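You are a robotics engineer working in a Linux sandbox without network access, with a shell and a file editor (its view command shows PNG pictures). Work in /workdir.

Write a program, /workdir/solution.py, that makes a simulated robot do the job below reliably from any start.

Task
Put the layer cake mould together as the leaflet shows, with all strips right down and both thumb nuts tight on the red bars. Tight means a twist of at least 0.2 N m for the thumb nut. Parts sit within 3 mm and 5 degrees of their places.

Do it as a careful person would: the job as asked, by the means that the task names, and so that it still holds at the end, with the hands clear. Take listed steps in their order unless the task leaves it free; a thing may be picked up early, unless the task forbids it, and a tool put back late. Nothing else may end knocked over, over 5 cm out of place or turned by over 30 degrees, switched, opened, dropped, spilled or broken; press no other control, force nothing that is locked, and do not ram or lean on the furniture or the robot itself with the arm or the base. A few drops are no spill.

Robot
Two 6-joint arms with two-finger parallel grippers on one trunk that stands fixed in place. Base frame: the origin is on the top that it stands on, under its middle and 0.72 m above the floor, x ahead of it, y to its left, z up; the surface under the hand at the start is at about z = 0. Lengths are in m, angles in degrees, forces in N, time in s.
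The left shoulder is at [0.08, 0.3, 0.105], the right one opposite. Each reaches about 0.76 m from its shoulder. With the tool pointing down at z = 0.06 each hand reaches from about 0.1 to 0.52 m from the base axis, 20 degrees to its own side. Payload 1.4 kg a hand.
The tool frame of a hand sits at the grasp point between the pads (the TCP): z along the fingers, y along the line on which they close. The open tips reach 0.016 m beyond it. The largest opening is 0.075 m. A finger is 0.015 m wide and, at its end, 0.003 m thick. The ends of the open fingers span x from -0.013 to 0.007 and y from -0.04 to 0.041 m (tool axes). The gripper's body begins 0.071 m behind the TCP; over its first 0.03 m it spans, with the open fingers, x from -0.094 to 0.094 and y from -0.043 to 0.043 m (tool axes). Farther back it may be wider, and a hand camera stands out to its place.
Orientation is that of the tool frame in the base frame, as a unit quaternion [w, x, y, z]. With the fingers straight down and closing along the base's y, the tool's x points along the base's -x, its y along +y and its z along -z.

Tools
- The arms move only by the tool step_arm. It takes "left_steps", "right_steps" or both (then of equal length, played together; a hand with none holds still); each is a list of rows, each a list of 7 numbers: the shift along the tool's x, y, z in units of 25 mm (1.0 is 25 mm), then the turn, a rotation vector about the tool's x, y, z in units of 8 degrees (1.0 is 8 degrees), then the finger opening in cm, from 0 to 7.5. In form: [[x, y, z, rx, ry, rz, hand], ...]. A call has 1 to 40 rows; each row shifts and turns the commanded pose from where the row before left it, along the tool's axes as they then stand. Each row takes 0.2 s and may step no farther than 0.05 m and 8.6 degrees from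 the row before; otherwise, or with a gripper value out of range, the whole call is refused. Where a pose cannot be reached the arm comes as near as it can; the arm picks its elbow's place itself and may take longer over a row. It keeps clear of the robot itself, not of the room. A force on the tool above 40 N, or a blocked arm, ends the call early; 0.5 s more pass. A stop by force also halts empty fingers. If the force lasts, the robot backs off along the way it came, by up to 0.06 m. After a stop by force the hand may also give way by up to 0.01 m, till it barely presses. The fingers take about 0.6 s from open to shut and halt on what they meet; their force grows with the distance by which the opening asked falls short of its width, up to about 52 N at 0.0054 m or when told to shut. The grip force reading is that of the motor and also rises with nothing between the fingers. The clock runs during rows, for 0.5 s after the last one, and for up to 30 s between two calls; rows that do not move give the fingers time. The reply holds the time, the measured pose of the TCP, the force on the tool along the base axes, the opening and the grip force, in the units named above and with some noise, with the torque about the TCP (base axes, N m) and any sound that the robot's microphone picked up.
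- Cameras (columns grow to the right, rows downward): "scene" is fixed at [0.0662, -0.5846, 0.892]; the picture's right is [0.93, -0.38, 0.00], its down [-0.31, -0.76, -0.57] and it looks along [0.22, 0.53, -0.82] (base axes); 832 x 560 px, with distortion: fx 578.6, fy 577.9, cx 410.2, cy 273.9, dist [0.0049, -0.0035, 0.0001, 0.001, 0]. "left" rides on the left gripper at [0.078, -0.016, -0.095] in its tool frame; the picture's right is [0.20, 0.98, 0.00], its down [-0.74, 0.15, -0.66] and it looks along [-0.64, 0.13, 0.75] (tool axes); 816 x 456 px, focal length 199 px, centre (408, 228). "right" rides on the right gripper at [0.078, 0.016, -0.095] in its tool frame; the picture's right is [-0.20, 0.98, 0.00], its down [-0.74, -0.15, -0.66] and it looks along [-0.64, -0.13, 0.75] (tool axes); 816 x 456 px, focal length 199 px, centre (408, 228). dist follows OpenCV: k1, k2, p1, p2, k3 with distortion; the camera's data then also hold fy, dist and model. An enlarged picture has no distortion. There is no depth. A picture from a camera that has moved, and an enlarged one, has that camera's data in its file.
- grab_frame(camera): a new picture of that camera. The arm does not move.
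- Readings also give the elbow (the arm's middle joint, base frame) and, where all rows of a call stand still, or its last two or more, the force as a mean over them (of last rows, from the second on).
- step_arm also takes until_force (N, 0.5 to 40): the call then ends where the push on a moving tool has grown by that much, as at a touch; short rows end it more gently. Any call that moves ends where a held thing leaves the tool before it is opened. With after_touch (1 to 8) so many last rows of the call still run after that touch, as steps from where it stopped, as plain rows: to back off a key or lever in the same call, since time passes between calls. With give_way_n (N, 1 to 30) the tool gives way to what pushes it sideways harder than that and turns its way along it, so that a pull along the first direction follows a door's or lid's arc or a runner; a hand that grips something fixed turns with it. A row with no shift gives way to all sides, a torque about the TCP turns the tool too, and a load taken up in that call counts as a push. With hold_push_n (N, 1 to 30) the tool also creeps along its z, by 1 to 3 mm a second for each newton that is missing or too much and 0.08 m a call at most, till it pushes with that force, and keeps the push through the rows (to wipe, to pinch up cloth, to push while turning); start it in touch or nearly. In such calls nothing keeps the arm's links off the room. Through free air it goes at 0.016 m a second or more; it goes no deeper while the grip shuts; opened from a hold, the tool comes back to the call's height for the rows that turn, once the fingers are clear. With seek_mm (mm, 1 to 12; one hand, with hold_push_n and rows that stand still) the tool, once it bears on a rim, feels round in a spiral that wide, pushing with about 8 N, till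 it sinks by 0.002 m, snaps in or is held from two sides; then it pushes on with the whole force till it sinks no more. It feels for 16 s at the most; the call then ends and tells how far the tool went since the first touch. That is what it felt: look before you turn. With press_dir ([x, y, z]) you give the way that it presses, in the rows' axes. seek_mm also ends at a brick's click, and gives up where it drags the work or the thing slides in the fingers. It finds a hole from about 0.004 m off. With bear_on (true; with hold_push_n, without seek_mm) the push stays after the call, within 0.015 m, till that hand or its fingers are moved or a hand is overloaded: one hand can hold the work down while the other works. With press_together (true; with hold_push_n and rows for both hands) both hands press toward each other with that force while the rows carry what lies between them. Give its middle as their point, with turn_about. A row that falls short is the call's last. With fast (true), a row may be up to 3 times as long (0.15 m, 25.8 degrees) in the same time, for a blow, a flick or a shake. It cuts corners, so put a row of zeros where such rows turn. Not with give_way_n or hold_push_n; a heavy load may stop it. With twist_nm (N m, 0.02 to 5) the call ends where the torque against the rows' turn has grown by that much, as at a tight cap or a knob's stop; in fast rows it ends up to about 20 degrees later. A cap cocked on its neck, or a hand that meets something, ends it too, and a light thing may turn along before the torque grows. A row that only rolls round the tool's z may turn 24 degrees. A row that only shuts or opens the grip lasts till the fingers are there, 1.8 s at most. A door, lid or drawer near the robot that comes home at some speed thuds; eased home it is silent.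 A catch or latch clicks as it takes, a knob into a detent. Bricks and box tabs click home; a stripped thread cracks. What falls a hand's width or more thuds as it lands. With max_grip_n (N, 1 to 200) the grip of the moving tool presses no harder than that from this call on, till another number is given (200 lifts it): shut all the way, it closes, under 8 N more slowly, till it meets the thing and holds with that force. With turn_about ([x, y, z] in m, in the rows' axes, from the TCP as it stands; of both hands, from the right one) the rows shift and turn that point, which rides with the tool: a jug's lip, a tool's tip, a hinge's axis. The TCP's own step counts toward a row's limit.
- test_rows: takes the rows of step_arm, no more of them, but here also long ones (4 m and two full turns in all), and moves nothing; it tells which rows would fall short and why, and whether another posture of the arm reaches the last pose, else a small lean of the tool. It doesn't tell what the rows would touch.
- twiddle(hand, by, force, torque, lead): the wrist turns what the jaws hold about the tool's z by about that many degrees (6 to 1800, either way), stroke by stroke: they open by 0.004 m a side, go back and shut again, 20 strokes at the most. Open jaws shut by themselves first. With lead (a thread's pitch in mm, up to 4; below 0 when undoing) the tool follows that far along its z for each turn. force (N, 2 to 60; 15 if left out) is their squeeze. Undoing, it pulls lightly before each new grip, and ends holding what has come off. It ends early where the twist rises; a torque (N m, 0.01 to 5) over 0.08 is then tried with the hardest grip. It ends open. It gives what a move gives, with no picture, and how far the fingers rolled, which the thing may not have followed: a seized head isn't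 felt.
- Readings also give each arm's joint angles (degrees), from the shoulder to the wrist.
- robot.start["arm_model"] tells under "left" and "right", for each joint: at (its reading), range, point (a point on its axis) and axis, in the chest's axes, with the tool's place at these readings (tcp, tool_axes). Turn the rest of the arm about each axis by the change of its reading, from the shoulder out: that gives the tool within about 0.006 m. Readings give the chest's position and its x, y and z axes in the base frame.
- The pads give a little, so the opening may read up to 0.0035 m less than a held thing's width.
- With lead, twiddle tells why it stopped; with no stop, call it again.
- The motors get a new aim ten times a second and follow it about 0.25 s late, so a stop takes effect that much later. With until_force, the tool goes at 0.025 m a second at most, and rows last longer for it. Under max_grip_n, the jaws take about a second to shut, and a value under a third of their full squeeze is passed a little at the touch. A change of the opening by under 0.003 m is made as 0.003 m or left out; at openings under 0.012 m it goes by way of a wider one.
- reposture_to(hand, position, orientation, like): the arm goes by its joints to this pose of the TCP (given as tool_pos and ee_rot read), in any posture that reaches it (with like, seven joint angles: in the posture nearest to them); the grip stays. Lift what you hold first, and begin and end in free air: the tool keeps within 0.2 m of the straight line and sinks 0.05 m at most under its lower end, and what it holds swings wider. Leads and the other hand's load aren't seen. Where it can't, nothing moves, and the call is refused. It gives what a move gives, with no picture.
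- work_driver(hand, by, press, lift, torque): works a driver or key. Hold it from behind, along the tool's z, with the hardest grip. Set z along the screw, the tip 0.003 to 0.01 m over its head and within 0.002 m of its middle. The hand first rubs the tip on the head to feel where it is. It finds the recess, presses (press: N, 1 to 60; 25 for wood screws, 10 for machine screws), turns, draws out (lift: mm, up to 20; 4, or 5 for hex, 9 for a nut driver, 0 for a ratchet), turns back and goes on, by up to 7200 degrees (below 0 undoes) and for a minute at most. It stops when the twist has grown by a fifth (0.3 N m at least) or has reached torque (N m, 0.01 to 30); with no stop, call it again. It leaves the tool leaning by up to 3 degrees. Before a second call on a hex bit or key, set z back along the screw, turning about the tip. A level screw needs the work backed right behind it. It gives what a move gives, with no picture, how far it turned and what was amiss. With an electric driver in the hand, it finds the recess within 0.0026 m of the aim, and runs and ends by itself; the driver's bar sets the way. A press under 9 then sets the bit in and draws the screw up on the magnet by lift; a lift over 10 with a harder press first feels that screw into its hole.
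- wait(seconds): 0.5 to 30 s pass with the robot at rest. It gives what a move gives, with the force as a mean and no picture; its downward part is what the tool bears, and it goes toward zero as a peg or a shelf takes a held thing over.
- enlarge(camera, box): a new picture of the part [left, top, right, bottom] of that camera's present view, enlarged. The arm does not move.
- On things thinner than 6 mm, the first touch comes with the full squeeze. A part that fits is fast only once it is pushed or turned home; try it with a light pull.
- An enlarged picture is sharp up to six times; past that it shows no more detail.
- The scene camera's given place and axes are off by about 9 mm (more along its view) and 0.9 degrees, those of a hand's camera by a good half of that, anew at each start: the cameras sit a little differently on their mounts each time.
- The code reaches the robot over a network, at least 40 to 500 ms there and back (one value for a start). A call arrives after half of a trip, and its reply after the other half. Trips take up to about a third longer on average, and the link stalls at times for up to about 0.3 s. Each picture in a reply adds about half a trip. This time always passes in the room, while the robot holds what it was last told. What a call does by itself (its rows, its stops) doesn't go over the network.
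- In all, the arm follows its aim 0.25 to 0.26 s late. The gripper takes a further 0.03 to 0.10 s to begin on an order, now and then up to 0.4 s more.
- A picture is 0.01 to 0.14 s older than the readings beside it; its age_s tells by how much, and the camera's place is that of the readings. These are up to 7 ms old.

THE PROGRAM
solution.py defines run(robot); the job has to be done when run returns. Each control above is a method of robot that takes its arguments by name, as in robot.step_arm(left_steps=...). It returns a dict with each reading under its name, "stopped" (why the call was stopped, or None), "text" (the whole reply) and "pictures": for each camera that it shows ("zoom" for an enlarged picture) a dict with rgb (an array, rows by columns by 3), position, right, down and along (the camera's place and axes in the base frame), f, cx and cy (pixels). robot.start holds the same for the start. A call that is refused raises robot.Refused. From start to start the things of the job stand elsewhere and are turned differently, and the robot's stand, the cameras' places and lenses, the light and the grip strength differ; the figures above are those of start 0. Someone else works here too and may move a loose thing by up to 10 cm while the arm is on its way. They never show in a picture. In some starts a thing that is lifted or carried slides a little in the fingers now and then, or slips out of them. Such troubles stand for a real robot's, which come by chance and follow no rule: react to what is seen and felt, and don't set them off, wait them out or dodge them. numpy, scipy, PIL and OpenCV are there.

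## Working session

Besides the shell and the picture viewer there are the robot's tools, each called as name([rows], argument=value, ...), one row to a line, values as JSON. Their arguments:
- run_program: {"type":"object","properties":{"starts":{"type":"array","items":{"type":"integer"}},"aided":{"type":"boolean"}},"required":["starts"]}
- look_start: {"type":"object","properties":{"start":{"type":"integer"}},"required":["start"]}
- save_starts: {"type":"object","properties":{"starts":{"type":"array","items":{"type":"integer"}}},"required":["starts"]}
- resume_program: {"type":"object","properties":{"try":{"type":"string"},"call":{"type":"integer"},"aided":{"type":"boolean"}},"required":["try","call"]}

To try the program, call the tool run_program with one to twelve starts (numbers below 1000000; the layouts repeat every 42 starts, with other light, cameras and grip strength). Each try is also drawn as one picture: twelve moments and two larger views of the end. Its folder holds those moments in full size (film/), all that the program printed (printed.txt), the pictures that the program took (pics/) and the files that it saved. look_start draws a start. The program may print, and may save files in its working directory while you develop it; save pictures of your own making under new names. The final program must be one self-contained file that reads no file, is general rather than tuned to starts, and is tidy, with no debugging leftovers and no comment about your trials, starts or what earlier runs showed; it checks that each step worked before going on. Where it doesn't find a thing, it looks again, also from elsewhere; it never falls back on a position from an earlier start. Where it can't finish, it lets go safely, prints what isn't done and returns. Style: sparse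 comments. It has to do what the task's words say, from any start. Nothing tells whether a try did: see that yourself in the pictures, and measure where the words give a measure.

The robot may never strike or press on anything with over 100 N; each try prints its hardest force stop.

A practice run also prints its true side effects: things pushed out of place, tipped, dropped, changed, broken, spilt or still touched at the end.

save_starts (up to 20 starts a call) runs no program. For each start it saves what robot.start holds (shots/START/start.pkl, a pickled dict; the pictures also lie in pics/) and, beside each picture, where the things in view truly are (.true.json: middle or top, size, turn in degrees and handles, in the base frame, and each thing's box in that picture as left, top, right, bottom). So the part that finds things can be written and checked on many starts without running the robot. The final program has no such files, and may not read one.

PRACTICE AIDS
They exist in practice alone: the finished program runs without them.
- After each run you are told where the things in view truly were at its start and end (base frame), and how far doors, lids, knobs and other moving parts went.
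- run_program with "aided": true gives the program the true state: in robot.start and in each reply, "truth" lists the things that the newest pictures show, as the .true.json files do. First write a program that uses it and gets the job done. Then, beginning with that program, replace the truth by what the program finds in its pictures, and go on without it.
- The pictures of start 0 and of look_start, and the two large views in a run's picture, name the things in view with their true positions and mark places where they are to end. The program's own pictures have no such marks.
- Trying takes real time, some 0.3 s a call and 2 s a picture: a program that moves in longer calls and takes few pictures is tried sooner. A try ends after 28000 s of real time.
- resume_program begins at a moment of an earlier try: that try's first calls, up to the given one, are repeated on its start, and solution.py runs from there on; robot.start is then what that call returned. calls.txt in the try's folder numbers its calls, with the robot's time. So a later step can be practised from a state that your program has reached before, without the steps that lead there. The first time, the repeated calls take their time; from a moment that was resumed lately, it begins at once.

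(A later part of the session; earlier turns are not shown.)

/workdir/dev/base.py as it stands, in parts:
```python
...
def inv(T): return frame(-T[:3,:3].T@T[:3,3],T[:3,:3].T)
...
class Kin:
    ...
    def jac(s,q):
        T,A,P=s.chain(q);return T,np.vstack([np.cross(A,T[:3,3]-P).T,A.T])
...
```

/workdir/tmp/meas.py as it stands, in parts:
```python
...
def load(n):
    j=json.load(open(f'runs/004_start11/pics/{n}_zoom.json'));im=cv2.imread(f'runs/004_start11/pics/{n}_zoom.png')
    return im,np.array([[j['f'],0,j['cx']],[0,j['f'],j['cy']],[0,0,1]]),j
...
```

View /workdir/tmp/a.png

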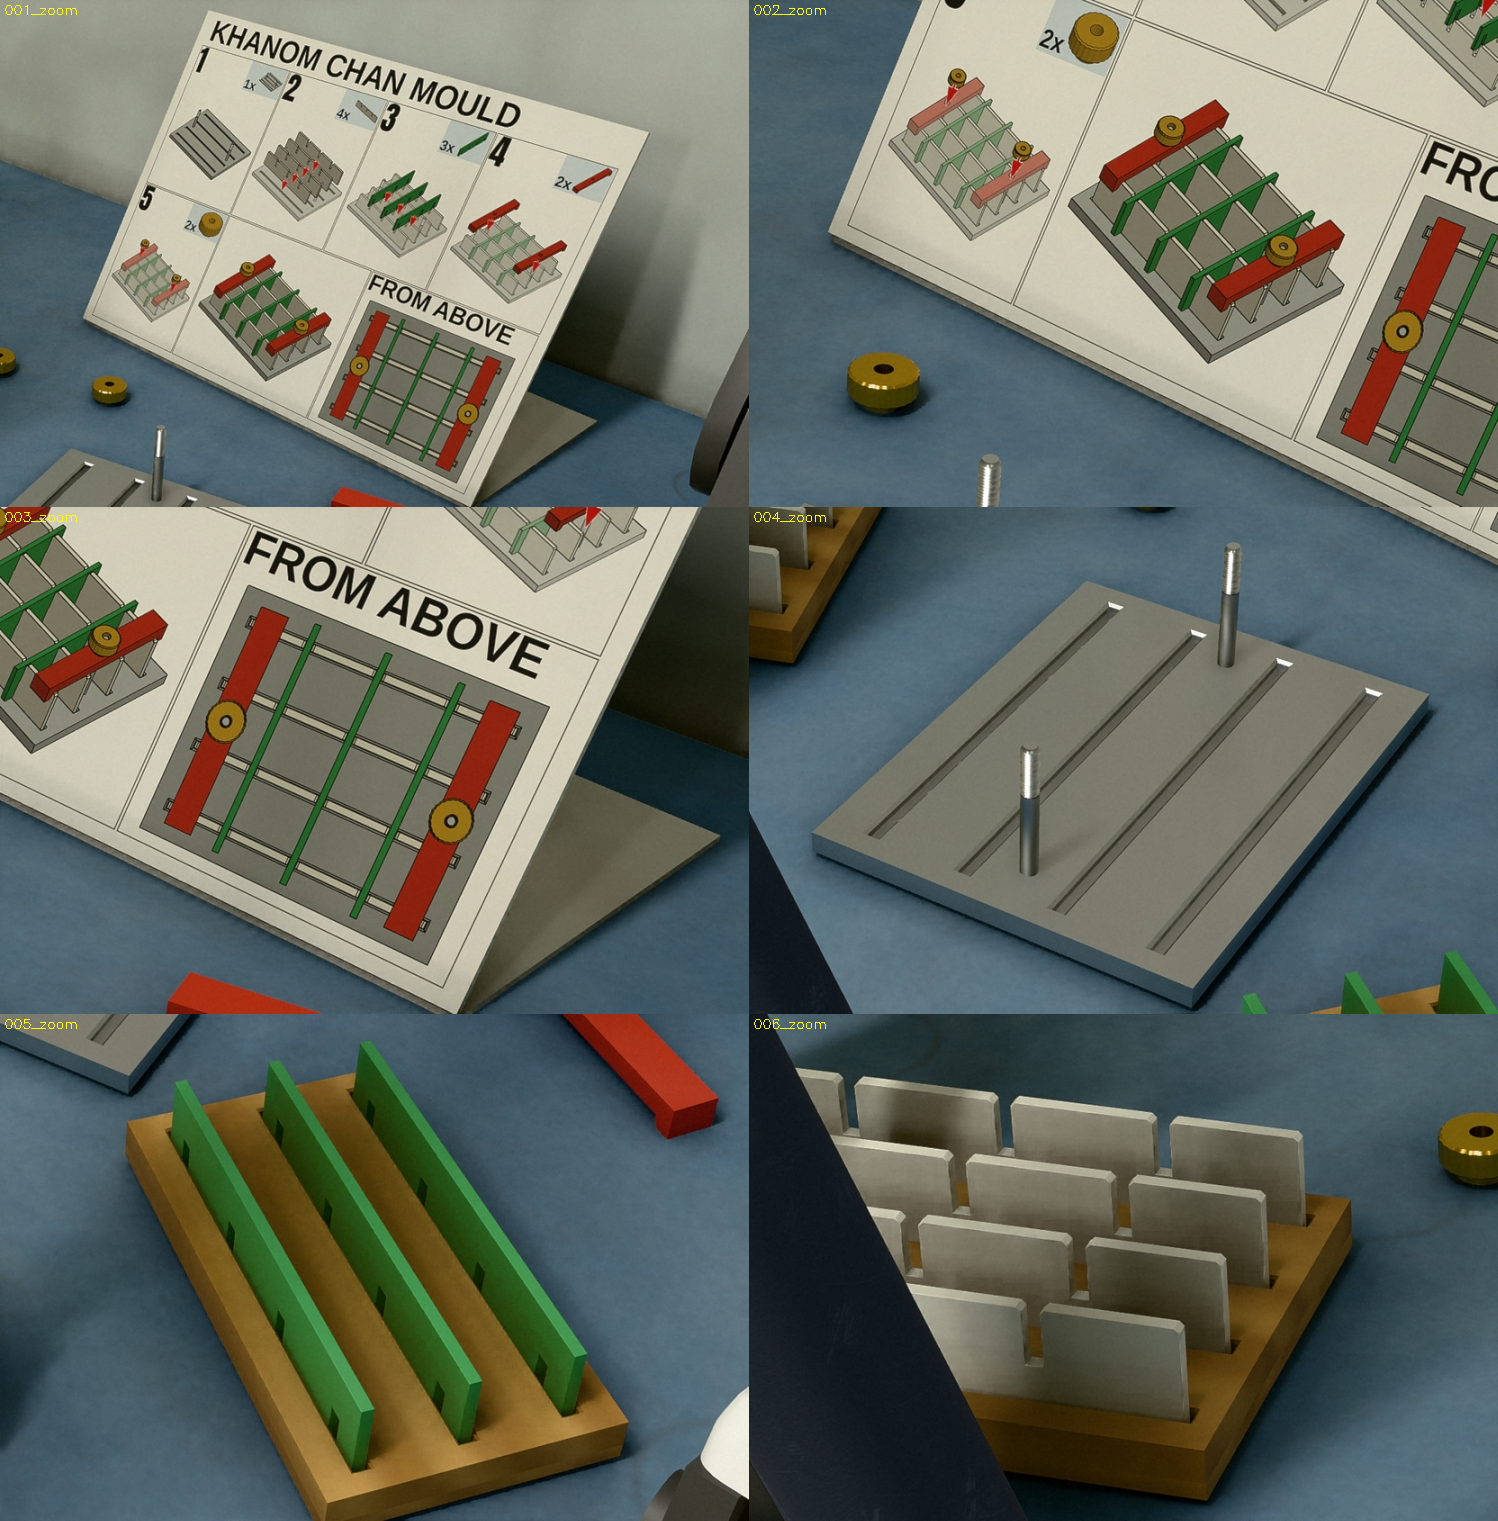

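```bash
cd /workdir; cat > tmp/k2.py <<'E'
import sys; sys.path.insert(0,'/workdir/dev')
from base import *
for n in (3,20):
    log,out=pickle.load(open(f'runs/007_start{n}/log.pkl','rb'));st=pickle.load(open(f'shots/{n}/start.pkl','rb'));k=Kin(st,'left')
    d=[];tau=[];Q=[];nr=[]
    for l in log:
        r=l[6];T,J=k.jac(l[5]);tau.append(J.T@np.r_[r['left_ft_force'],r['left_wrist_torque']]);d.append(l[4]-l[5]);Q.append(l[5]);nr.append(len(l[2]))
    d,tau,Q=map(np.array,(d,tau,Q));near=np.abs(np.diff(Q,axis=0)).max(1)<2*D
    dd,dt=np.diff(d,axis=0)[near],np.diff(tau,axis=0)[near]
    K=(dd*dt).sum(0)/(dd*dd).sum(0);print(n,'K',K,'res',(dt-K*dd).std(0),'of',dt.std(0))
    print('tau pct',np.percentile(tau,[1,25,50,75,99],axis=0))
    for i in range(20,45):print(nr[i],d[i]/D,tau[i]/K/D,(d[i]-tau[i]/K)/D,Q[i]/D)
    print(log[21][6]['text'])
E
python3 tmp/k2.py
```

```text
3 K [ -31.28   56.45 -147.95   91.83   -7.19   -1.16] res [0.31 0.48 1.16 0.94 0.19 0.15] of [0.32 0.61 1.51 0.99 0.19 0.15]
tau pct [[-0.49 -0.71 -2.15 -1.38 -0.33 -0.23]
 [-0.11 -0.22 -0.69 -0.52 -0.08 -0.06]
 [ 0.02  0.01 -0.09 -0.13 -0.   -0.  ]
 [ 0.16  0.29  0.41  0.22  0.05  0.05]
 [ 0.51  1.23  2.66  1.79  0.29  0.27]]
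32 [-0.32 -0.33  0.67 -0.54 -0.28 -0.66] [ 0.47 -0.03 -0.    0.04 -1.31 -3.33] [-0.8  -0.3   0.67 -0.57  1.03  2.68] [ 24.38 -13.51 116.3   77.01  90.62 -89.4 ]
2 [-0.34  0.42  0.62 -0.56  0.26 -0.49] [-0.49 -0.29  0.15  0.05  1.95 -3.06] [ 0.15  0.71  0.47 -0.6  -1.69  2.57] [ 24.32 -13.12 116.42  76.85  90.78 -89.89]
2 [-0.17 -0.51 -0.31 -0.39  0.1   0.23] [-0.52  0.04  0.12 -0.19  1.48  2.03] [ 0.36 -0.55 -0.44 -0.2  -1.38 -1.8 ] [ 24.21 -13.17 116.23  76.79  90.89 -89.7 ]
2 [ 0.   -0.18  0.59 -0.34 -0.26 -0.02] [ 0.51 -0.03  0.08 -0.09 -2.45  2.81] [-0.51 -0.14  0.52 -0.25  2.19 -2.83] [ 24.49 -13.4  116.22  76.82  90.71 -89.5 ]
2 [-0.38  0.29  0.65 -0.26 -0.31 -0.47] [-0.23 -0.31  0.11  0.06  0.35 -0.56] [-0.14  0.6   0.54 -0.32 -0.66  0.09] [ 24.49 -12.99 116.31  76.8   90.81 -89.5 ]
40 [-0.11  0.3  -0.33 -0.1   0.1   0.12] [-0.54  0.32 -0.47  0.46  1.46  9.22] [ 0.43 -0.03  0.14 -0.56 -1.36 -9.1 ] [ 11.87 -10.9  113.21  75.81 103.32  80.3 ]
4 [-0.17 -0.09  0.04 -0.31 -0.13 -0.07] [ 0.05  0.47 -0.57  0.47 -0.36  5.93] [-0.21 -0.57  0.6  -0.78  0.23 -6.01] [ 11.78 -10.9  113.21  75.81 103.32  80.3 ]
13 [-0.16 -0.17  0.06 -0.25  0.06  0.06] [-0.05  0.33 -0.14 -0.02 -0.07 -0.82] [-0.11 -0.5   0.21 -0.23  0.13  0.87] [ 11.61 -10.92 113.22  75.43 102.99  80.09]
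13 [-0.12 -0.1   0.16 -0.15 -0.18 -0.02] [ 0.02  0.02  0.14 -0.22 -0.22 -3.42] [-0.14 -0.12  0.02  0.07  0.04  3.4 ] [ 11.57 -11.06 113.15  75.4  103.42  80.3 ]
13 [-0.17 -0.3   0.46 -0.29 -0.23  0.01] [-0.3  -0.08  0.2  -0.25  1.08 -4.28] [ 0.13 -0.22  0.26 -0.04 -1.31  4.29] [ 11.66 -10.8  112.95  75.65 103.23  80.19]
13 [-0.02 -0.2   0.   -0.08 -0.07  0.13] [-0.07  0.18  0.   -0.12 -0.16 -2.07] [ 0.05 -0.39 -0.    0.04  0.09  2.21] [ 11.46 -11.09 113.7   75.29 103.03  80.1 ]
29 [-0.02 -0.52  0.51 -0.36 -0.11  0.15] [ 0.05 -0.25  0.31 -0.35 -0.31  1.22] [-0.07 -0.28  0.2  -0.01  0.2  -1.07] [  9.1   14.59  87.52  73.72  86.9  -35.4 ]
9 [-0.16 -0.28  0.4  -0.41 -0.11  0.11] [ 0.74  0.36 -0.3   0.26 -1.24  0.13] [-0.9  -0.63  0.7  -0.67  1.13 -0.03] [  9.23  13.82  88.14  73.41  86.78 -35.2 ]
9 [-0.17 -0.45  0.48 -0.44 -0.23 -0.03] [-0.01  0.07 -0.09  0.1   0.08 -1.97] [-0.16 -0.52  0.57 -0.54 -0.3   1.94] [  9.09  14.25  87.94  73.4   86.9  -35.1 ]
9 [-0.2  -0.76  0.72 -0.49 -0.14 -0.08] [ 0.06 -0.12  0.23 -0.31 -0.2  -0.31] [-0.26 -0.64  0.48 -0.18  0.06  0.23] [  9.11  14.37  87.78  73.41  86.69 -35.2 ]
9 [-0.24 -0.31  0.32 -0.22 -0.14  0.08] [ 0.35  0.28 -0.24  0.22 -0.55 -0.54] [-0.59 -0.59  0.56 -0.44  0.41  0.62] [  9.12  13.62  88.42  73.1   86.79 -35.4 ]
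23 [-0.02 -0.28  0.12 -0.3  -0.05  0.08] [ 0.05  0.44 -0.36  0.33  0.5  -3.09] [-0.07 -0.72  0.48 -0.63 -0.55  3.17] [ 53.96  17.04  85.1   78.15  89.47 -73.69]
8 [-0.07 -0.51  0.19 -0.21 -0.02  0.27] [ 0.34  0.35 -0.21  0.15 -0.06 -3.61] [-0.41 -0.86  0.4  -0.36  0.04  3.88] [ 53.99  16.99  85.15  77.76  89.4  -73.79]
8 [-0.02 -0.61  0.24 -0.29  0.    0.16] [-0.28  0.25  0.02 -0.15  0.65 -0.67] [ 0.26 -0.86  0.22 -0.14 -0.65  0.82] [ 53.89  16.86  85.17  77.93  89.39 -73.49]
8 [-0.01 -0.47  0.33 -0.37 -0.06  0.05] [-0.38 -0.02  0.32 -0.48  0.23  5.63] [ 0.37 -0.45  0.01  0.11 -0.28 -5.59] [ 53.93  16.62  85.13  77.92  89.48 -73.5 ]
8 [ 0.13 -0.41  0.53 -0.44  0.07  0.14] [-0.54  0.11 -0.02 -0.02  1.41 -2.26] [ 0.67 -0.52  0.55 -0.43 -1.34  2.4 ] [ 53.8   16.7   85.02  77.92  89.3  -73.7 ]
35 [-0.52  0.15  0.18 -0.4   0.07  0.35] [-0.78  1.25 -1.01  1.01 -0.67 17.5 ] [  0.26  -1.1    1.19  -1.42   0.73 -17.15] [ 24.1   18.57  82.45  79.87  92.5  101.29]
2 [-0.31 -0.9   1.04 -0.73 -0.42  0.28] [-0.93 -0.52  0.26 -0.17  2.42  1.15] [ 0.63 -0.38  0.79 -0.56 -2.84 -0.87] [ 23.62  18.49  82.64  79.45  92.29 101.29]
2 [ 0.14 -0.74  0.65 -0.53 -0.56  0.22] [ 0.44 -0.44  0.55 -0.65 -0.3  -9.06] [-0.3  -0.3   0.1   0.12 -0.26  9.28] [ 23.88  17.92  83.63  78.92  92.31 101.3 ]
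2 [-0.13  0.38 -0.01 -0.23 -0.6   0.17] [-0.67  1.08 -0.78  0.75 -0.81  9.78] [ 0.54 -0.69  0.77 -0.98  0.21 -9.61] [ 23.78  18.18  82.8   79.61  92.21 101.3 ]
clock: 66.3
left_tool_pos: [0.272, 0.255, 0.1246]
left_ee_rot: [-0.005, 0.84, 0.543, 0.005]
left_ft_force: [-0.7, -1.4, 1.8]
left_wrist_torque: [-0.04, 0.08, 0.06]
left_finger_gap: 0.075
left_grip_force: 0.1
left_joint angles: [24.3, -13.1, 0.0, 116.4, 76.8, 90.8, -89.9]
left_elbow: [0.0239, 0.316, 0.3618]
right_tool_pos: [0.3954, -0.2954, 0.1248]
right_ee_rot: [-0.011, 0.001, 1.0, 0.003]
right_ft_force: [0.1, 1.0, 0.0]
right_wrist_torque: [0.01, 0.03, -0.02]
right_finger_gap: 0.075
right_grip_force: 0.0
right_joint angles: [0.5, 25.4, 0.0, 73.7, 82.1, 89.6, 0.6]
right_elbow: [0.193, -0.2991, 0.3439]
left joints allow a turn about the tool's z of: [20.0, -230.0]
chest position: [0.0002, -0.0001, 0.1051]
chest axes: [[1.0, 0.0, 0.0], [0.0, 1.0, 0.0], [0.0, 0.0, 1.0]]
20 K [ -23.15   42.11 -116.45   58.12    5.83    0.67] res [0.28 0.39 0.78 0.7  0.16 0.12] of [0.29 0.48 1.13 0.73 0.16 0.12]
tau pct [[-0.4  -0.64 -1.58 -1.14 -0.25 -0.16]
 [-0.1  -0.13 -0.6  -0.43 -0.1  -0.05]
 [ 0.03  0.03 -0.09 -0.11 -0.02 -0.  ]
 [ 0.18  0.26  0.44  0.23  0.07  0.06]
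 [ 0.4   1.    1.97  1.2   0.26  0.18]]
32 [-0.58 -0.92  0.66 -0.25 -0.58 -1.01] [-0.99 -0.16  0.39 -0.53 -1.45 -5.41] [ 0.41 -0.76  0.28  0.28  0.87  4.39] [ 24.57 -12.89 116.31  76.7   90.93 -89.1 ]
2 [-0.27 -0.59  0.43  0.26 -0.5  -0.3 ] [-0.84 -0.18  0.27 -0.39 -2.19  3.13] [ 0.57 -0.41  0.16  0.65  1.69 -3.43] [ 23.92 -13.5  116.6   76.8   90.66 -90.5 ]
2 [-0.14  0.19 -0.59  0.34  0.12 -0.13] [ 0.6   0.39 -0.42  0.5  -0.22  1.78] [-0.74 -0.2  -0.17 -0.16  0.34 -1.91] [ 24.57 -12.87 116.51  76.67  90.92 -89.41]
2 [-0.29 -0.74 -0.42  0.22 -0.23 -0.33] [-0.13  0.31 -0.1  -0.19 -0.84  0.14] [-0.16 -1.05 -0.31  0.41  0.61 -0.48] [ 24.34 -12.92 116.2   76.92  90.67 -89.7 ]
2 [-0.34 -0.72  0.61 -0.24  0.23 -0.41] [-1.07 -0.2   0.44 -0.65 -2.38 -6.76] [ 0.72 -0.52  0.17  0.41  2.61  6.34] [ 24.29 -13.18 116.2   76.78  90.81 -89.7 ]
40 [-0.3   0.23 -0.42  0.38  0.1   0.04] [ 0.68  0.19 -0.19  0.24  1.5  -2.68] [-0.97  0.05 -0.22  0.14 -1.4   2.72] [ 12.07 -10.8  113.3   75.3  103.32  80.4 ]
4 [-0.39 -0.18  0.02  0.08 -0.11 -0.36] [ 0.41  0.18 -0.16  0.12  0.91 -2.92] [-0.8  -0.36  0.18 -0.04 -1.02  2.56] [ 12.01 -10.78 113.22  75.39 103.29  80.6 ]
13 [-0.26 -0.25  0.03  0.12 -0.04 -0.22] [-0.37  0.3  -0.15  0.04 -0.8   1.47] [ 0.11 -0.54  0.18  0.08  0.76 -1.69] [ 11.49 -10.9  113.23  75.43 103.11  80.09]
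13 [-0.23 -0.24  0.02 -0.11  0.04 -0.08] [-0.14 -0.02 -0.1   0.25 -0.93 -1.18] [-0.09 -0.23  0.11 -0.36  0.97  1.09] [ 11.6  -10.96 113.25  75.7  103.1   80.1 ]
13 [-0.28 -0.18 -0.04  0.04  0.1  -0.04] [-0.57 -0.2   0.17 -0.13 -2.48  1.86] [ 0.29  0.02 -0.21  0.17  2.58 -1.9 ] [ 11.67 -11.02 113.3   75.32 103.12  80.2 ]
13 [-0.05 -0.05 -0.32  0.3  -0.22  0.  ] [-0.36  0.1  -0.   -0.07 -1.39  7.39] [ 0.31 -0.15 -0.31  0.37  1.17 -7.39] [ 11.39 -11.09 113.52  75.21 103.51  80.2 ]
29 [-0.04 -0.33  0.01  0.03 -0.12 -0.06] [-0.56  0.46 -0.11 -0.06 -0.96 -2.19] [ 0.53 -0.79  0.11  0.09  0.84  2.12] [  9.09  14.41  88.03  73.32  86.9  -35.2 ]
9 [-0.18 -0.47  0.12 -0.04 -0.04 -0.03] [-0.14  0.11  0.04 -0.15 -0.42 -1.65] [-0.04 -0.58  0.08  0.12  0.38  1.62] [  9.2   14.22  87.93  73.41  86.7  -35.3 ]
9 [-0.23 -0.49  0.25 -0.1  -0.05  0.01] [ 0.64  0.29 -0.39  0.62  1.02  2.57] [-0.88 -0.77  0.64 -0.73 -1.07 -2.56] [  9.11  14.09  87.91  73.42  86.79 -35.3 ]
9 [-0.14 -0.24 -0.03  0.05 -0.18 -0.05] [-0.4   0.5  -0.22  0.09 -0.94  4.57] [ 0.26 -0.74  0.19 -0.04  0.76 -4.62] [  8.97  13.83  88.32  73.19  86.92 -35.2 ]
9 [-0.05 -0.1  -0.02  0.   -0.01 -0.21] [-0.08  0.04 -0.08  0.12 -0.29  3.44] [ 0.03 -0.14  0.06 -0.11  0.28 -3.64] [  8.97  13.94  88.02  73.39  86.61 -35.1 ]
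23 [ 0.06 -0.36  0.33 -0.04 -0.11 -0.04] [ 0.52  0.35  0.11 -0.37  0.75 -5.12] [-0.46 -0.71  0.22  0.33 -0.85  5.08] [ 53.84  17.13  84.9   77.88  89.53 -73.61]
8 [-0.01 -0.48  0.24 -0.04 -0.1  -0.09] [ -0.26  -0.19   0.41  -0.68   0.31 -10.87] [ 0.25 -0.29 -0.18  0.64 -0.41 10.78] [ 53.96  16.88  85.32  77.83  89.42 -73.6 ]
8 [-0.1  -0.52  0.29 -0.08 -0.09 -0.03] [-0.52  0.2  -0.26  0.38 -1.55  5.13] [ 0.42 -0.72  0.55 -0.46  1.46 -5.15] [ 53.98  16.81  85.18  77.87  89.41 -73.71]
8 [-0.07 -0.28 -0.1   0.05 -0.18  0.13] [ 0.69  0.37 -0.4   0.53  0.37 10.26] [ -0.76  -0.65   0.3   -0.47  -0.55 -10.14] [ 53.87  16.53  85.62  77.7   89.51 -73.8 ]
8 [-0.1  -0.39  0.38 -0.07 -0.14 -0.23] [-0.16  0.18 -0.15  0.19 -0.97  5.27] [ 0.06 -0.57  0.54 -0.26  0.82 -5.5 ] [ 53.92  16.89  84.74  77.95  89.39 -73.29]
35 [-0.33  0.35 -0.02 -0.05  0.27  0.35] [-0.3   0.23  0.09 -0.34 -0.77 -2.45] [-0.03  0.12 -0.11  0.29  1.04  2.8 ] [ 23.91  18.41  82.62  79.51  92.3  101.3 ]
2 [-0.33 -0.76  0.93 -0.47 -0.32  0.18] [-0.41 -0.09  0.31 -0.58 -0.78  8.37] [ 0.08 -0.67  0.62  0.11  0.47 -8.19] [ 23.83  18.39  82.72  79.32  92.19 101.39]
2 [-0.17 -0.94  0.93 -0.56 -0.25 -0.23] [-0.61 -0.69  0.76 -1.13 -1.94 16.79] [  0.44  -0.26   0.16   0.57   1.69 -17.02] [ 23.74  18.3   83.2   79.2   92.18 101.3 ]
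2 [ 0.   -0.83  0.64 -0.45 -0.21 -0.19] [ 0.57 -0.76  0.67 -0.89 -0.18 16.01] [ -0.56  -0.07  -0.03   0.45  -0.03 -16.2 ] [ 24.01  18.01  83.3   79.    92.19 101.3 ]
clock: 64.6
left_tool_pos: [0.2719, 0.2562, 0.125]
left_ee_rot: [-0.002, 0.841, 0.542, 0.005]
left_ft_force: [0.6, -2.2, 0.6]
left_wrist_torque: [0.02, -0.06, 0.1]
left_finger_gap: 0.075
left_grip_force: 0.0
left_joint angles: [24.0, -13.5, 0.0, 116.6, 76.8, 90.6, -90.5]
left_elbow: [0.022, 0.3169, 0.3621]
right_tool_pos: [0.3974, -0.2955, 0.124]
right_ee_rot: [-0.007, 0.002, 1.0, 0.004]
right_ft_force: [0.6, 0.8, 0.2]
right_wrist_torque: [0.03, 0.0, 0.0]
right_finger_gap: 0.075
right_grip_force: 0.1
right_joint angles: [0.5, 25.5, 0.0, 73.7, 81.7, 89.5, 0.7]
right_elbow: [0.194, -0.299, 0.3429]
left joints allow a turn about the tool's z of: [20.0, -230.0]
chest position: [0.0001, -0.0001, 0.1052]
chest axes: [[1.0, 0.0, 0.0], [0.0, 1.0, 0.0], [0.0, 0.0, 1.0]]
```

```bash
cd /workdir; cat > tmp/k2.py <<'E'
import sys; sys.path.insert(0,'/workdir/dev')
from base import *
for n in (3,20):
    log,out=pickle.load(open(f'runs/007_start{n}/log.pkl','rb'));st=pickle.load(open(f'shots/{n}/start.pkl','rb'));k=Kin(st,'left')
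    Q=np.array([l[5] for l in log]);d=np.array([l[4]-l[5] for l in log]);W=np.array([np.r_[l[6]['left_ft_force'],l[6]['left_wrist_torque']] for l in log]);J=np.array([k.jac(q)[1] for q in Q])
    near=np.abs(np.diff(Q,axis=0)).max(1)<2*D;dd,dw,J=np.diff(d,axis=0)[near],np.diff(W,axis=0)[near],J[1:][near]
    def reg(G,y,name):
        A=(G*dd[:,None,:]).reshape(-1,6);K=np.linalg.lstsq(A,y.ravel(),rcond=None)[0];print(n,name,K,(y.ravel()-A@K).std(),y.std())
    G=np.linalg.inv(J).transpose(0,2,1)
    reg(G[:,:3],dw[:,:3],'full F');reg(G[:,3:],dw[:,3:],'full M')
    reg(np.linalg.pinv(J[:,:3].transpose(0,2,1)),dw[:,:3],'posJ F')
    for lam in(.02,.05,.1,.2):
      for sc in (1,.3,.1):
        S=np.diag([1,1,1,sc,sc,sc]);Js=S@J
        G=S@np.linalg.inv(Js@Js.transpose(0,2,1)+lam**2*np.eye(6))@Js;reg(G[:,:3],dw[:,:3],f'damp {lam} {sc} F')
E
python3 tmp/k2.py
```

```text
3 full F [-35.73 -62.74 -50.74 -22.37 -99.26   2.94] 2.1045083358863397 2.8910285685997947
3 full M [ 6.83 -1.97  0.96 -6.13 -3.66 -1.87] 0.04131029552785622 0.04515337829935945
3 posJ F [ -52.    -14.02 -221.69   29.78  -40.16  -41.44] 2.333084673033266 2.8910285685997947
3 damp 0.02 1 F [ -36.04  -63.37  -52.33  -22.93 -103.79    2.95] 2.108494686111445 2.8910285685997947
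3 damp 0.02 0.3 F [ -36.35  -63.55  -53.2   -23.14 -143.11    3.62] 2.1109281702867477 2.8910285685997947
3 damp 0.02 0.1 F [ -39.38  -64.64  -60.42  -25.22 -322.67    4.  ] 2.129511036424527 2.8910285685997947
3 damp 0.05 1 F [ -37.64  -66.37  -60.56  -25.59 -127.12    3.  ] 2.1278530291570417 2.8910285685997947
3 damp 0.05 0.3 F [ -40.    -66.88  -65.63  -26.74 -305.08    4.73] 2.1398958070745424 2.8910285685997947
3 damp 0.05 0.1 F [ -44.06  -61.25 -102.44  -16.25 -125.52   -6.37] 2.225995081927928 2.8910285685997947
3 damp 0.1 1 F [ -43.29  -74.55  -88.88  -32.59 -204.36    3.23] 2.17807317628766 2.8910285685997947
3 damp 0.1 0.3 F [ -48.81  -72.17 -106.55  -30.1  -256.42   -3.06] 2.2100422039772996 2.8910285685997947
3 damp 0.1 0.1 F [ -48.22  -43.19 -175.6    15.06  -63.84  -24.75] 2.3073387770338476 2.8910285685997947
3 damp 0.2 1 F [ -65.62  -97.78 -196.16  -48.96 -432.68    2.92] 2.2574683621748948 2.8910285685997947
3 damp 0.2 0.3 F [ -66.32  -77.42 -233.82  -15.59 -128.37  -24.19] 2.2970695769768885 2.8910285685997947
3 damp 0.2 0.1 F [ -58.39  -32.62 -270.37   46.28  -60.32 -104.34] 2.3319910538610107 2.8910285685997947
20 full F [  8.93 -44.73 -41.5    4.11 251.87 -28.05] 1.5409809780816994 2.1810633520259026
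20 full M [ 2.19  0.89 -0.8  -2.32 -7.81 -2.97] 0.04152047542336629 0.04479946938130724
20 posJ F [ -16.87  -32.71 -189.42  -26.02   43.3    57.11] 1.6233314231657674 2.1810633520259026
20 damp 0.02 1 F [  9.07 -45.2  -42.75   3.67 260.01 -28.47] 1.5414055123344317 2.1810633520259026
20 damp 0.02 0.3 F [ 10.   -45.39 -43.33   3.33 326.49 -28.79] 1.5414399916361627 2.1810633520259026
20 damp 0.02 0.1 F [ 12.65 -46.77 -48.27   0.17 245.44 -28.08] 1.5444717309787392 2.1810633520259026
20 damp 0.05 1 F [  9.8  -47.49 -49.16   1.43 306.03 -30.59] 1.5441443793805387 2.1810633520259026
20 damp 0.05 0.3 F [ 13.58 -48.29 -52.61  -0.61 356.98 -30.12] 1.5458356495601395 2.1810633520259026
20 damp 0.05 0.1 F [ 12.57 -50.07 -77.96 -15.54  64.29 -37.14] 1.5679367906644721 2.1810633520259026
20 damp 0.1 1 F [ 12.57 -54.12 -71.3   -5.55 477.92 -37.55] 1.554407636294655 2.1810633520259026
20 damp 0.1 0.3 F [ 14.8  -54.93 -83.2  -12.28 147.31 -38.02] 1.5633476410723819 2.1810633520259026
20 damp 0.1 0.1 F [  10.85  -49.31 -139.59  -28.99   45.63  -63.87] 1.5964240257219457 2.1810633520259026
20 damp 0.2 1 F [  22.07  -74.32 -156.59  -23.64  686.13  -59.05] 1.5763375586368218 2.1810633520259026
20 damp 0.2 0.3 F [  17.67  -70.76 -182.98  -34.64   91.56  -73.8 ] 1.5896357087253383 2.1810633520259026
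20 damp 0.2 0.1 F [  -5.53  -56.79 -228.97  -41.54   57.34  -98.72] 1.6141955819693772 2.1810633520259026
```

```bash
cd /workdir; python3 tmp/t2.py 2>&1 | grep -A6 " all " ; python3 - <<'E'
import pickle,numpy as np
st=pickle.load(open('/workdir/shots/0/start.pkl','rb'))
print(st['arm_model']['left']);print({k:v for k,v in st['pictures']['left'].items() if k!='rgb'});print({k:v for k,v in st['pictures']['scene'].items() if k!='rgb'})
print(st.keys())
for i in range(44):
    st=pickle.load(open(f'/workdir/shots/{i}/start.pkl','rb'));print(i,st['left_tool_pos'],st['left_ee_rot'],st['right_tool_pos'],st['right_ee_rot'],st['left_finger_gap'],st['chest position']) if i%3==0 else 0
E
head -20 runs/006_start2/calls.txt | cut -c1-200
```

```text
006_start2 left 28 all rms [0.49 0.32 0.19 0.12 0.09 0.06]
[[-0.6   1.71 -0.46  0.04  0.04 -7.1 ]
 [ 0.   -0.36  0.55  0.39 -0.05 -0.07]
 [-0.15 -0.04 -0.01 -0.02 -0.04 -0.06]
 [-0.5   0.58 -0.43 -0.13 -0.26  0.05]
 [ 3.01  8.22 -3.27 -0.04 -0.26  0.01]
 [ 0.47 -2.91 -5.35 -2.39  0.45 -0.85]]
--
006_start2 right 27 all rms [0.29 0.29 0.21 0.09 0.07 0.05]
[[-2.72  0.82 -1.01  3.96  0.57  0.21]
 [-0.   -0.09  0.63  1.34  0.28  0.02]
 [-0.21 -0.04 -0.02 -0.03 -0.05 -0.03]
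 [ 0.43  0.53 -0.29 -0.01 -0.54 -0.06]
 [ 1.9  -0.14 -2.49  0.08 -0.09  0.01]
 [ 3.61 -1.56 33.67 -2.57  0.56 -0.74]]
--
006_start8 left 18 all rms [0.52 0.39 0.26 0.12 0.08 0.08]
[[ -3.77  -0.05   2.86   3.89  -0.42  -0.42]
 [  0.     0.34  -0.32   3.13   0.47   0.05]
 [ -0.16  -0.08  -0.01  -0.02  -0.06  -0.02]
 [  0.57   0.55   0.3    0.23  -0.69  -0.05]
 [  4.66   2.65  -1.79   0.03  -0.14  -0.02]
 [  6.39   5.42 -41.31   0.17  -0.52  -1.55]]
--
006_start8 right 28 all rms [0.5  0.39 0.18 0.1  0.09 0.07]
[[  0.67  -0.19   1.49  -3.2   -0.57   0.4 ]
 [ -0.     0.1   -0.32   0.62   0.13  -0.  ]
 [ -0.17  -0.03  -0.02  -0.03  -0.04  -0.02]
 [ -0.01   0.12  -0.18  -0.21  -0.29  -0.04]
 [ -1.54  -3.01   8.55   0.25  -0.03   0.04]
 [ -2.24   3.03 -13.21  -1.03  -0.16  -0.89]]
{'at': [0.46, 24.71, 0.0, 75.36, 80.33, 89.61, 0.54], 'range': [[-148.0, 173.0], [-88.0, 118.0], [0.0, 0.0], [2.0, 175.0], [-88.0, 88.0], [2.0, 178.0], [-118.0, 118.0]], 'point': [[0.06, 0.3, -0.0409], [0.08, 0.2998, 0.0], [0.08, 0.2998, 0.0], [0.1904, 0.2989, 0.2399], [0.4421, 0.2969, 0.2561], [0.4811, 0.2966, 0.1818], [0.4413, 0.2967, 0.1468]], 'axis': [[0.0, 0.0, -1.0], [0.008, 1.0, 0.0], [0.0, 0.0, 0.0], [0.008, 1.0, 0.0], [0.008, 1.0, 0.0], [0.9999, -0.008, -0.007], [0.007, 0.0067, 1.0]], 'slides': [False, False, False, False, False, False, False], 'tcp': [0.3964, 0.2958, 0.0161], 'tool_axes': [[-1.0, -0.0014, 0.007], [-0.0015, 1.0, -0.0067], [-0.007, -0.0067, -1.0]]}
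{'position': array([0.3199, 0.2801, 0.2167]), 'right': array([-0.2043,  0.9789, -0.0044]), 'down': array([0.7437, 0.1581, 0.6496]), 'along': array([ 0.6366,  0.1295, -0.7603]), 'f': 198.8, 'cx': 408.0, 'cy': 228.0, 'age_s': 0.024}
{'position': array([ 0.0662, -0.5846,  0.892 ]), 'right': array([ 0.9258, -0.3779,  0.    ]), 'down': array([-0.3099, -0.7592, -0.5723]), 'along': array([ 0.2163,  0.5298, -0.8201]), 'f': 578.6, 'cx': 410.2, 'cy': 273.9, 'fy': 577.9, 'dist': array([ 0.0049, -0.0035,  0.0001,  0.001 ,  0.    ]), 'model': 'radial', 'age_s': 0.044}
dict_keys(['stopped', 'text', 'clock', 'left_tool_pos', 'left_ee_rot', 'left_ft_force', 'left_wrist_torque', 'left_finger_gap', 'left_grip_force', 'left_joint angles', 'left_elbow', 'right_tool_pos', 'right_ee_rot', 'right_ft_force', 'right_wrist_torque', 'right_finger_gap', 'right_grip_force', 'right_joint angles', 'right_elbow', 'chest position', 'chest axes', 'pictures', 'arm_model'])
0 [0.3963, 0.2959, 0.1211] [-0.004, -0.001, 1.0, -0.004] [0.3969, -0.2958, 0.1247] [-0.008, 0.001, 1.0, 0.003] 0.075 [-0.0, -0.0001, 0.105]
3 [0.3961, 0.2953, 0.1214] [-0.005, -0.001, 1.0, -0.003] [0.3955, -0.2956, 0.1249] [-0.011, 0.001, 1.0, 0.003] 0.075 [0.0002, -0.0001, 0.1051]
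6 [0.3961, 0.2954, 0.1249] [-0.004, -0.002, 1.0, -0.003] [0.3929, -0.2954, 0.1278] [-0.013, 0.0, 1.0, 0.003] 0.0749 [0.0, -0.0001, 0.1049]
9 [0.3969, 0.2958, 0.1072] [-0.003, 0.0, 1.0, -0.004] [0.3961, -0.2957, 0.1244] [-0.01, -0.002, 1.0, 0.003] 0.0749 [0.0, 0.0001, 0.1051]
12 [0.3926, 0.2954, 0.1219] [-0.011, 0.0, 1.0, -0.004] [0.3971, -0.2952, 0.1239] [-0.008, 0.0, 1.0, 0.004] 0.075 [0.0002, 0.0002, 0.1049]
15 [0.3958, 0.2954, 0.1208] [-0.005, 0.0, 1.0, -0.004] [0.3969, -0.2959, 0.1244] [-0.008, 0.001, 1.0, 0.004] 0.0751 [-0.0001, -0.0001, 0.1049]
18 [0.3974, 0.2949, 0.1133] [-0.002, 0.0, 1.0, -0.004] [0.3982, -0.2955, 0.1283] [0.002, -0.001, 1.0, 0.004] 0.0749 [-0.0001, 0.0001, 0.1051]
21 [0.3969, 0.2959, 0.1211] [-0.003, -0.001, 1.0, -0.004] [0.3957, -0.2957, 0.1249] [-0.01, 0.001, 1.0, 0.004] 0.0749 [-0.0001, 0.0001, 0.105]
24 [0.397, 0.2953, 0.1204] [-0.003, -0.001, 1.0, -0.004] [0.3967, -0.2955, 0.1238] [-0.009, 0.0, 1.0, 0.004] 0.075 [-0.0003, -0.0, 0.1051]
27 [0.3955, 0.2951, 0.1209] [-0.005, 0.0, 1.0, -0.003] [0.3976, -0.2963, 0.1247] [-0.006, 0.002, 1.0, 0.003] 0.0749 [-0.0, -0.0, 0.1049]
30 [0.3964, 0.2958, 0.1212] [-0.003, -0.001, 1.0, -0.004] [0.3969, -0.2957, 0.1243] [-0.008, 0.002, 1.0, 0.003] 0.075 [0.0, -0.0, 0.105]
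33 [0.3967, 0.296, 0.1214] [-0.003, -0.001, 1.0, -0.004] [0.3983, -0.2953, 0.1245] [-0.006, 0.0, 1.0, 0.004] 0.0749 [-0.0, -0.0, 0.105]
36 [0.3958, 0.2954, 0.1213] [-0.005, -0.001, 1.0, -0.003] [0.3971, -0.2957, 0.1244] [-0.007, 0.001, 1.0, 0.004] 0.075 [-0.0, -0.0001, 0.1048]
39 [0.3968, 0.2954, 0.122] [-0.003, -0.001, 1.0, -0.004] [0.3968, -0.2956, 0.1241] [-0.008, 0.001, 1.0, 0.003] 0.075 [-0.0, 0.0001, 0.1049]
42 [0.3966, 0.2957, 0.1208] [-0.004, -0.001, 1.0, -0.004] [0.3966, -0.2957, 0.1246] [-0.009, 0.0, 1.0, 0.003] 0.075 [0.0001, -0.0001, 0.105]
1 1.5 s step_arm
2 1.7 s grab_frame
3 2.1 s enlarge
4 4.1 s step_arm
5 4.3 s grab_frame
6 6.3 s step_arm
7 6.5 s grab_frame
8 8.4 s step_arm
9 8.7 s grab_frame
10 9.1 s enlarge
11 11.0 s step_arm
12 13.5 s step_arm
13 14.5 s step_arm
14 15.5 s step_arm
15 16.8 s step_arm
16 17.0 s grab_frame
17 19.5 s step_arm
18 20.5 s step_arm
19 21.4 s step_arm
20 22.6 s step_arm
```

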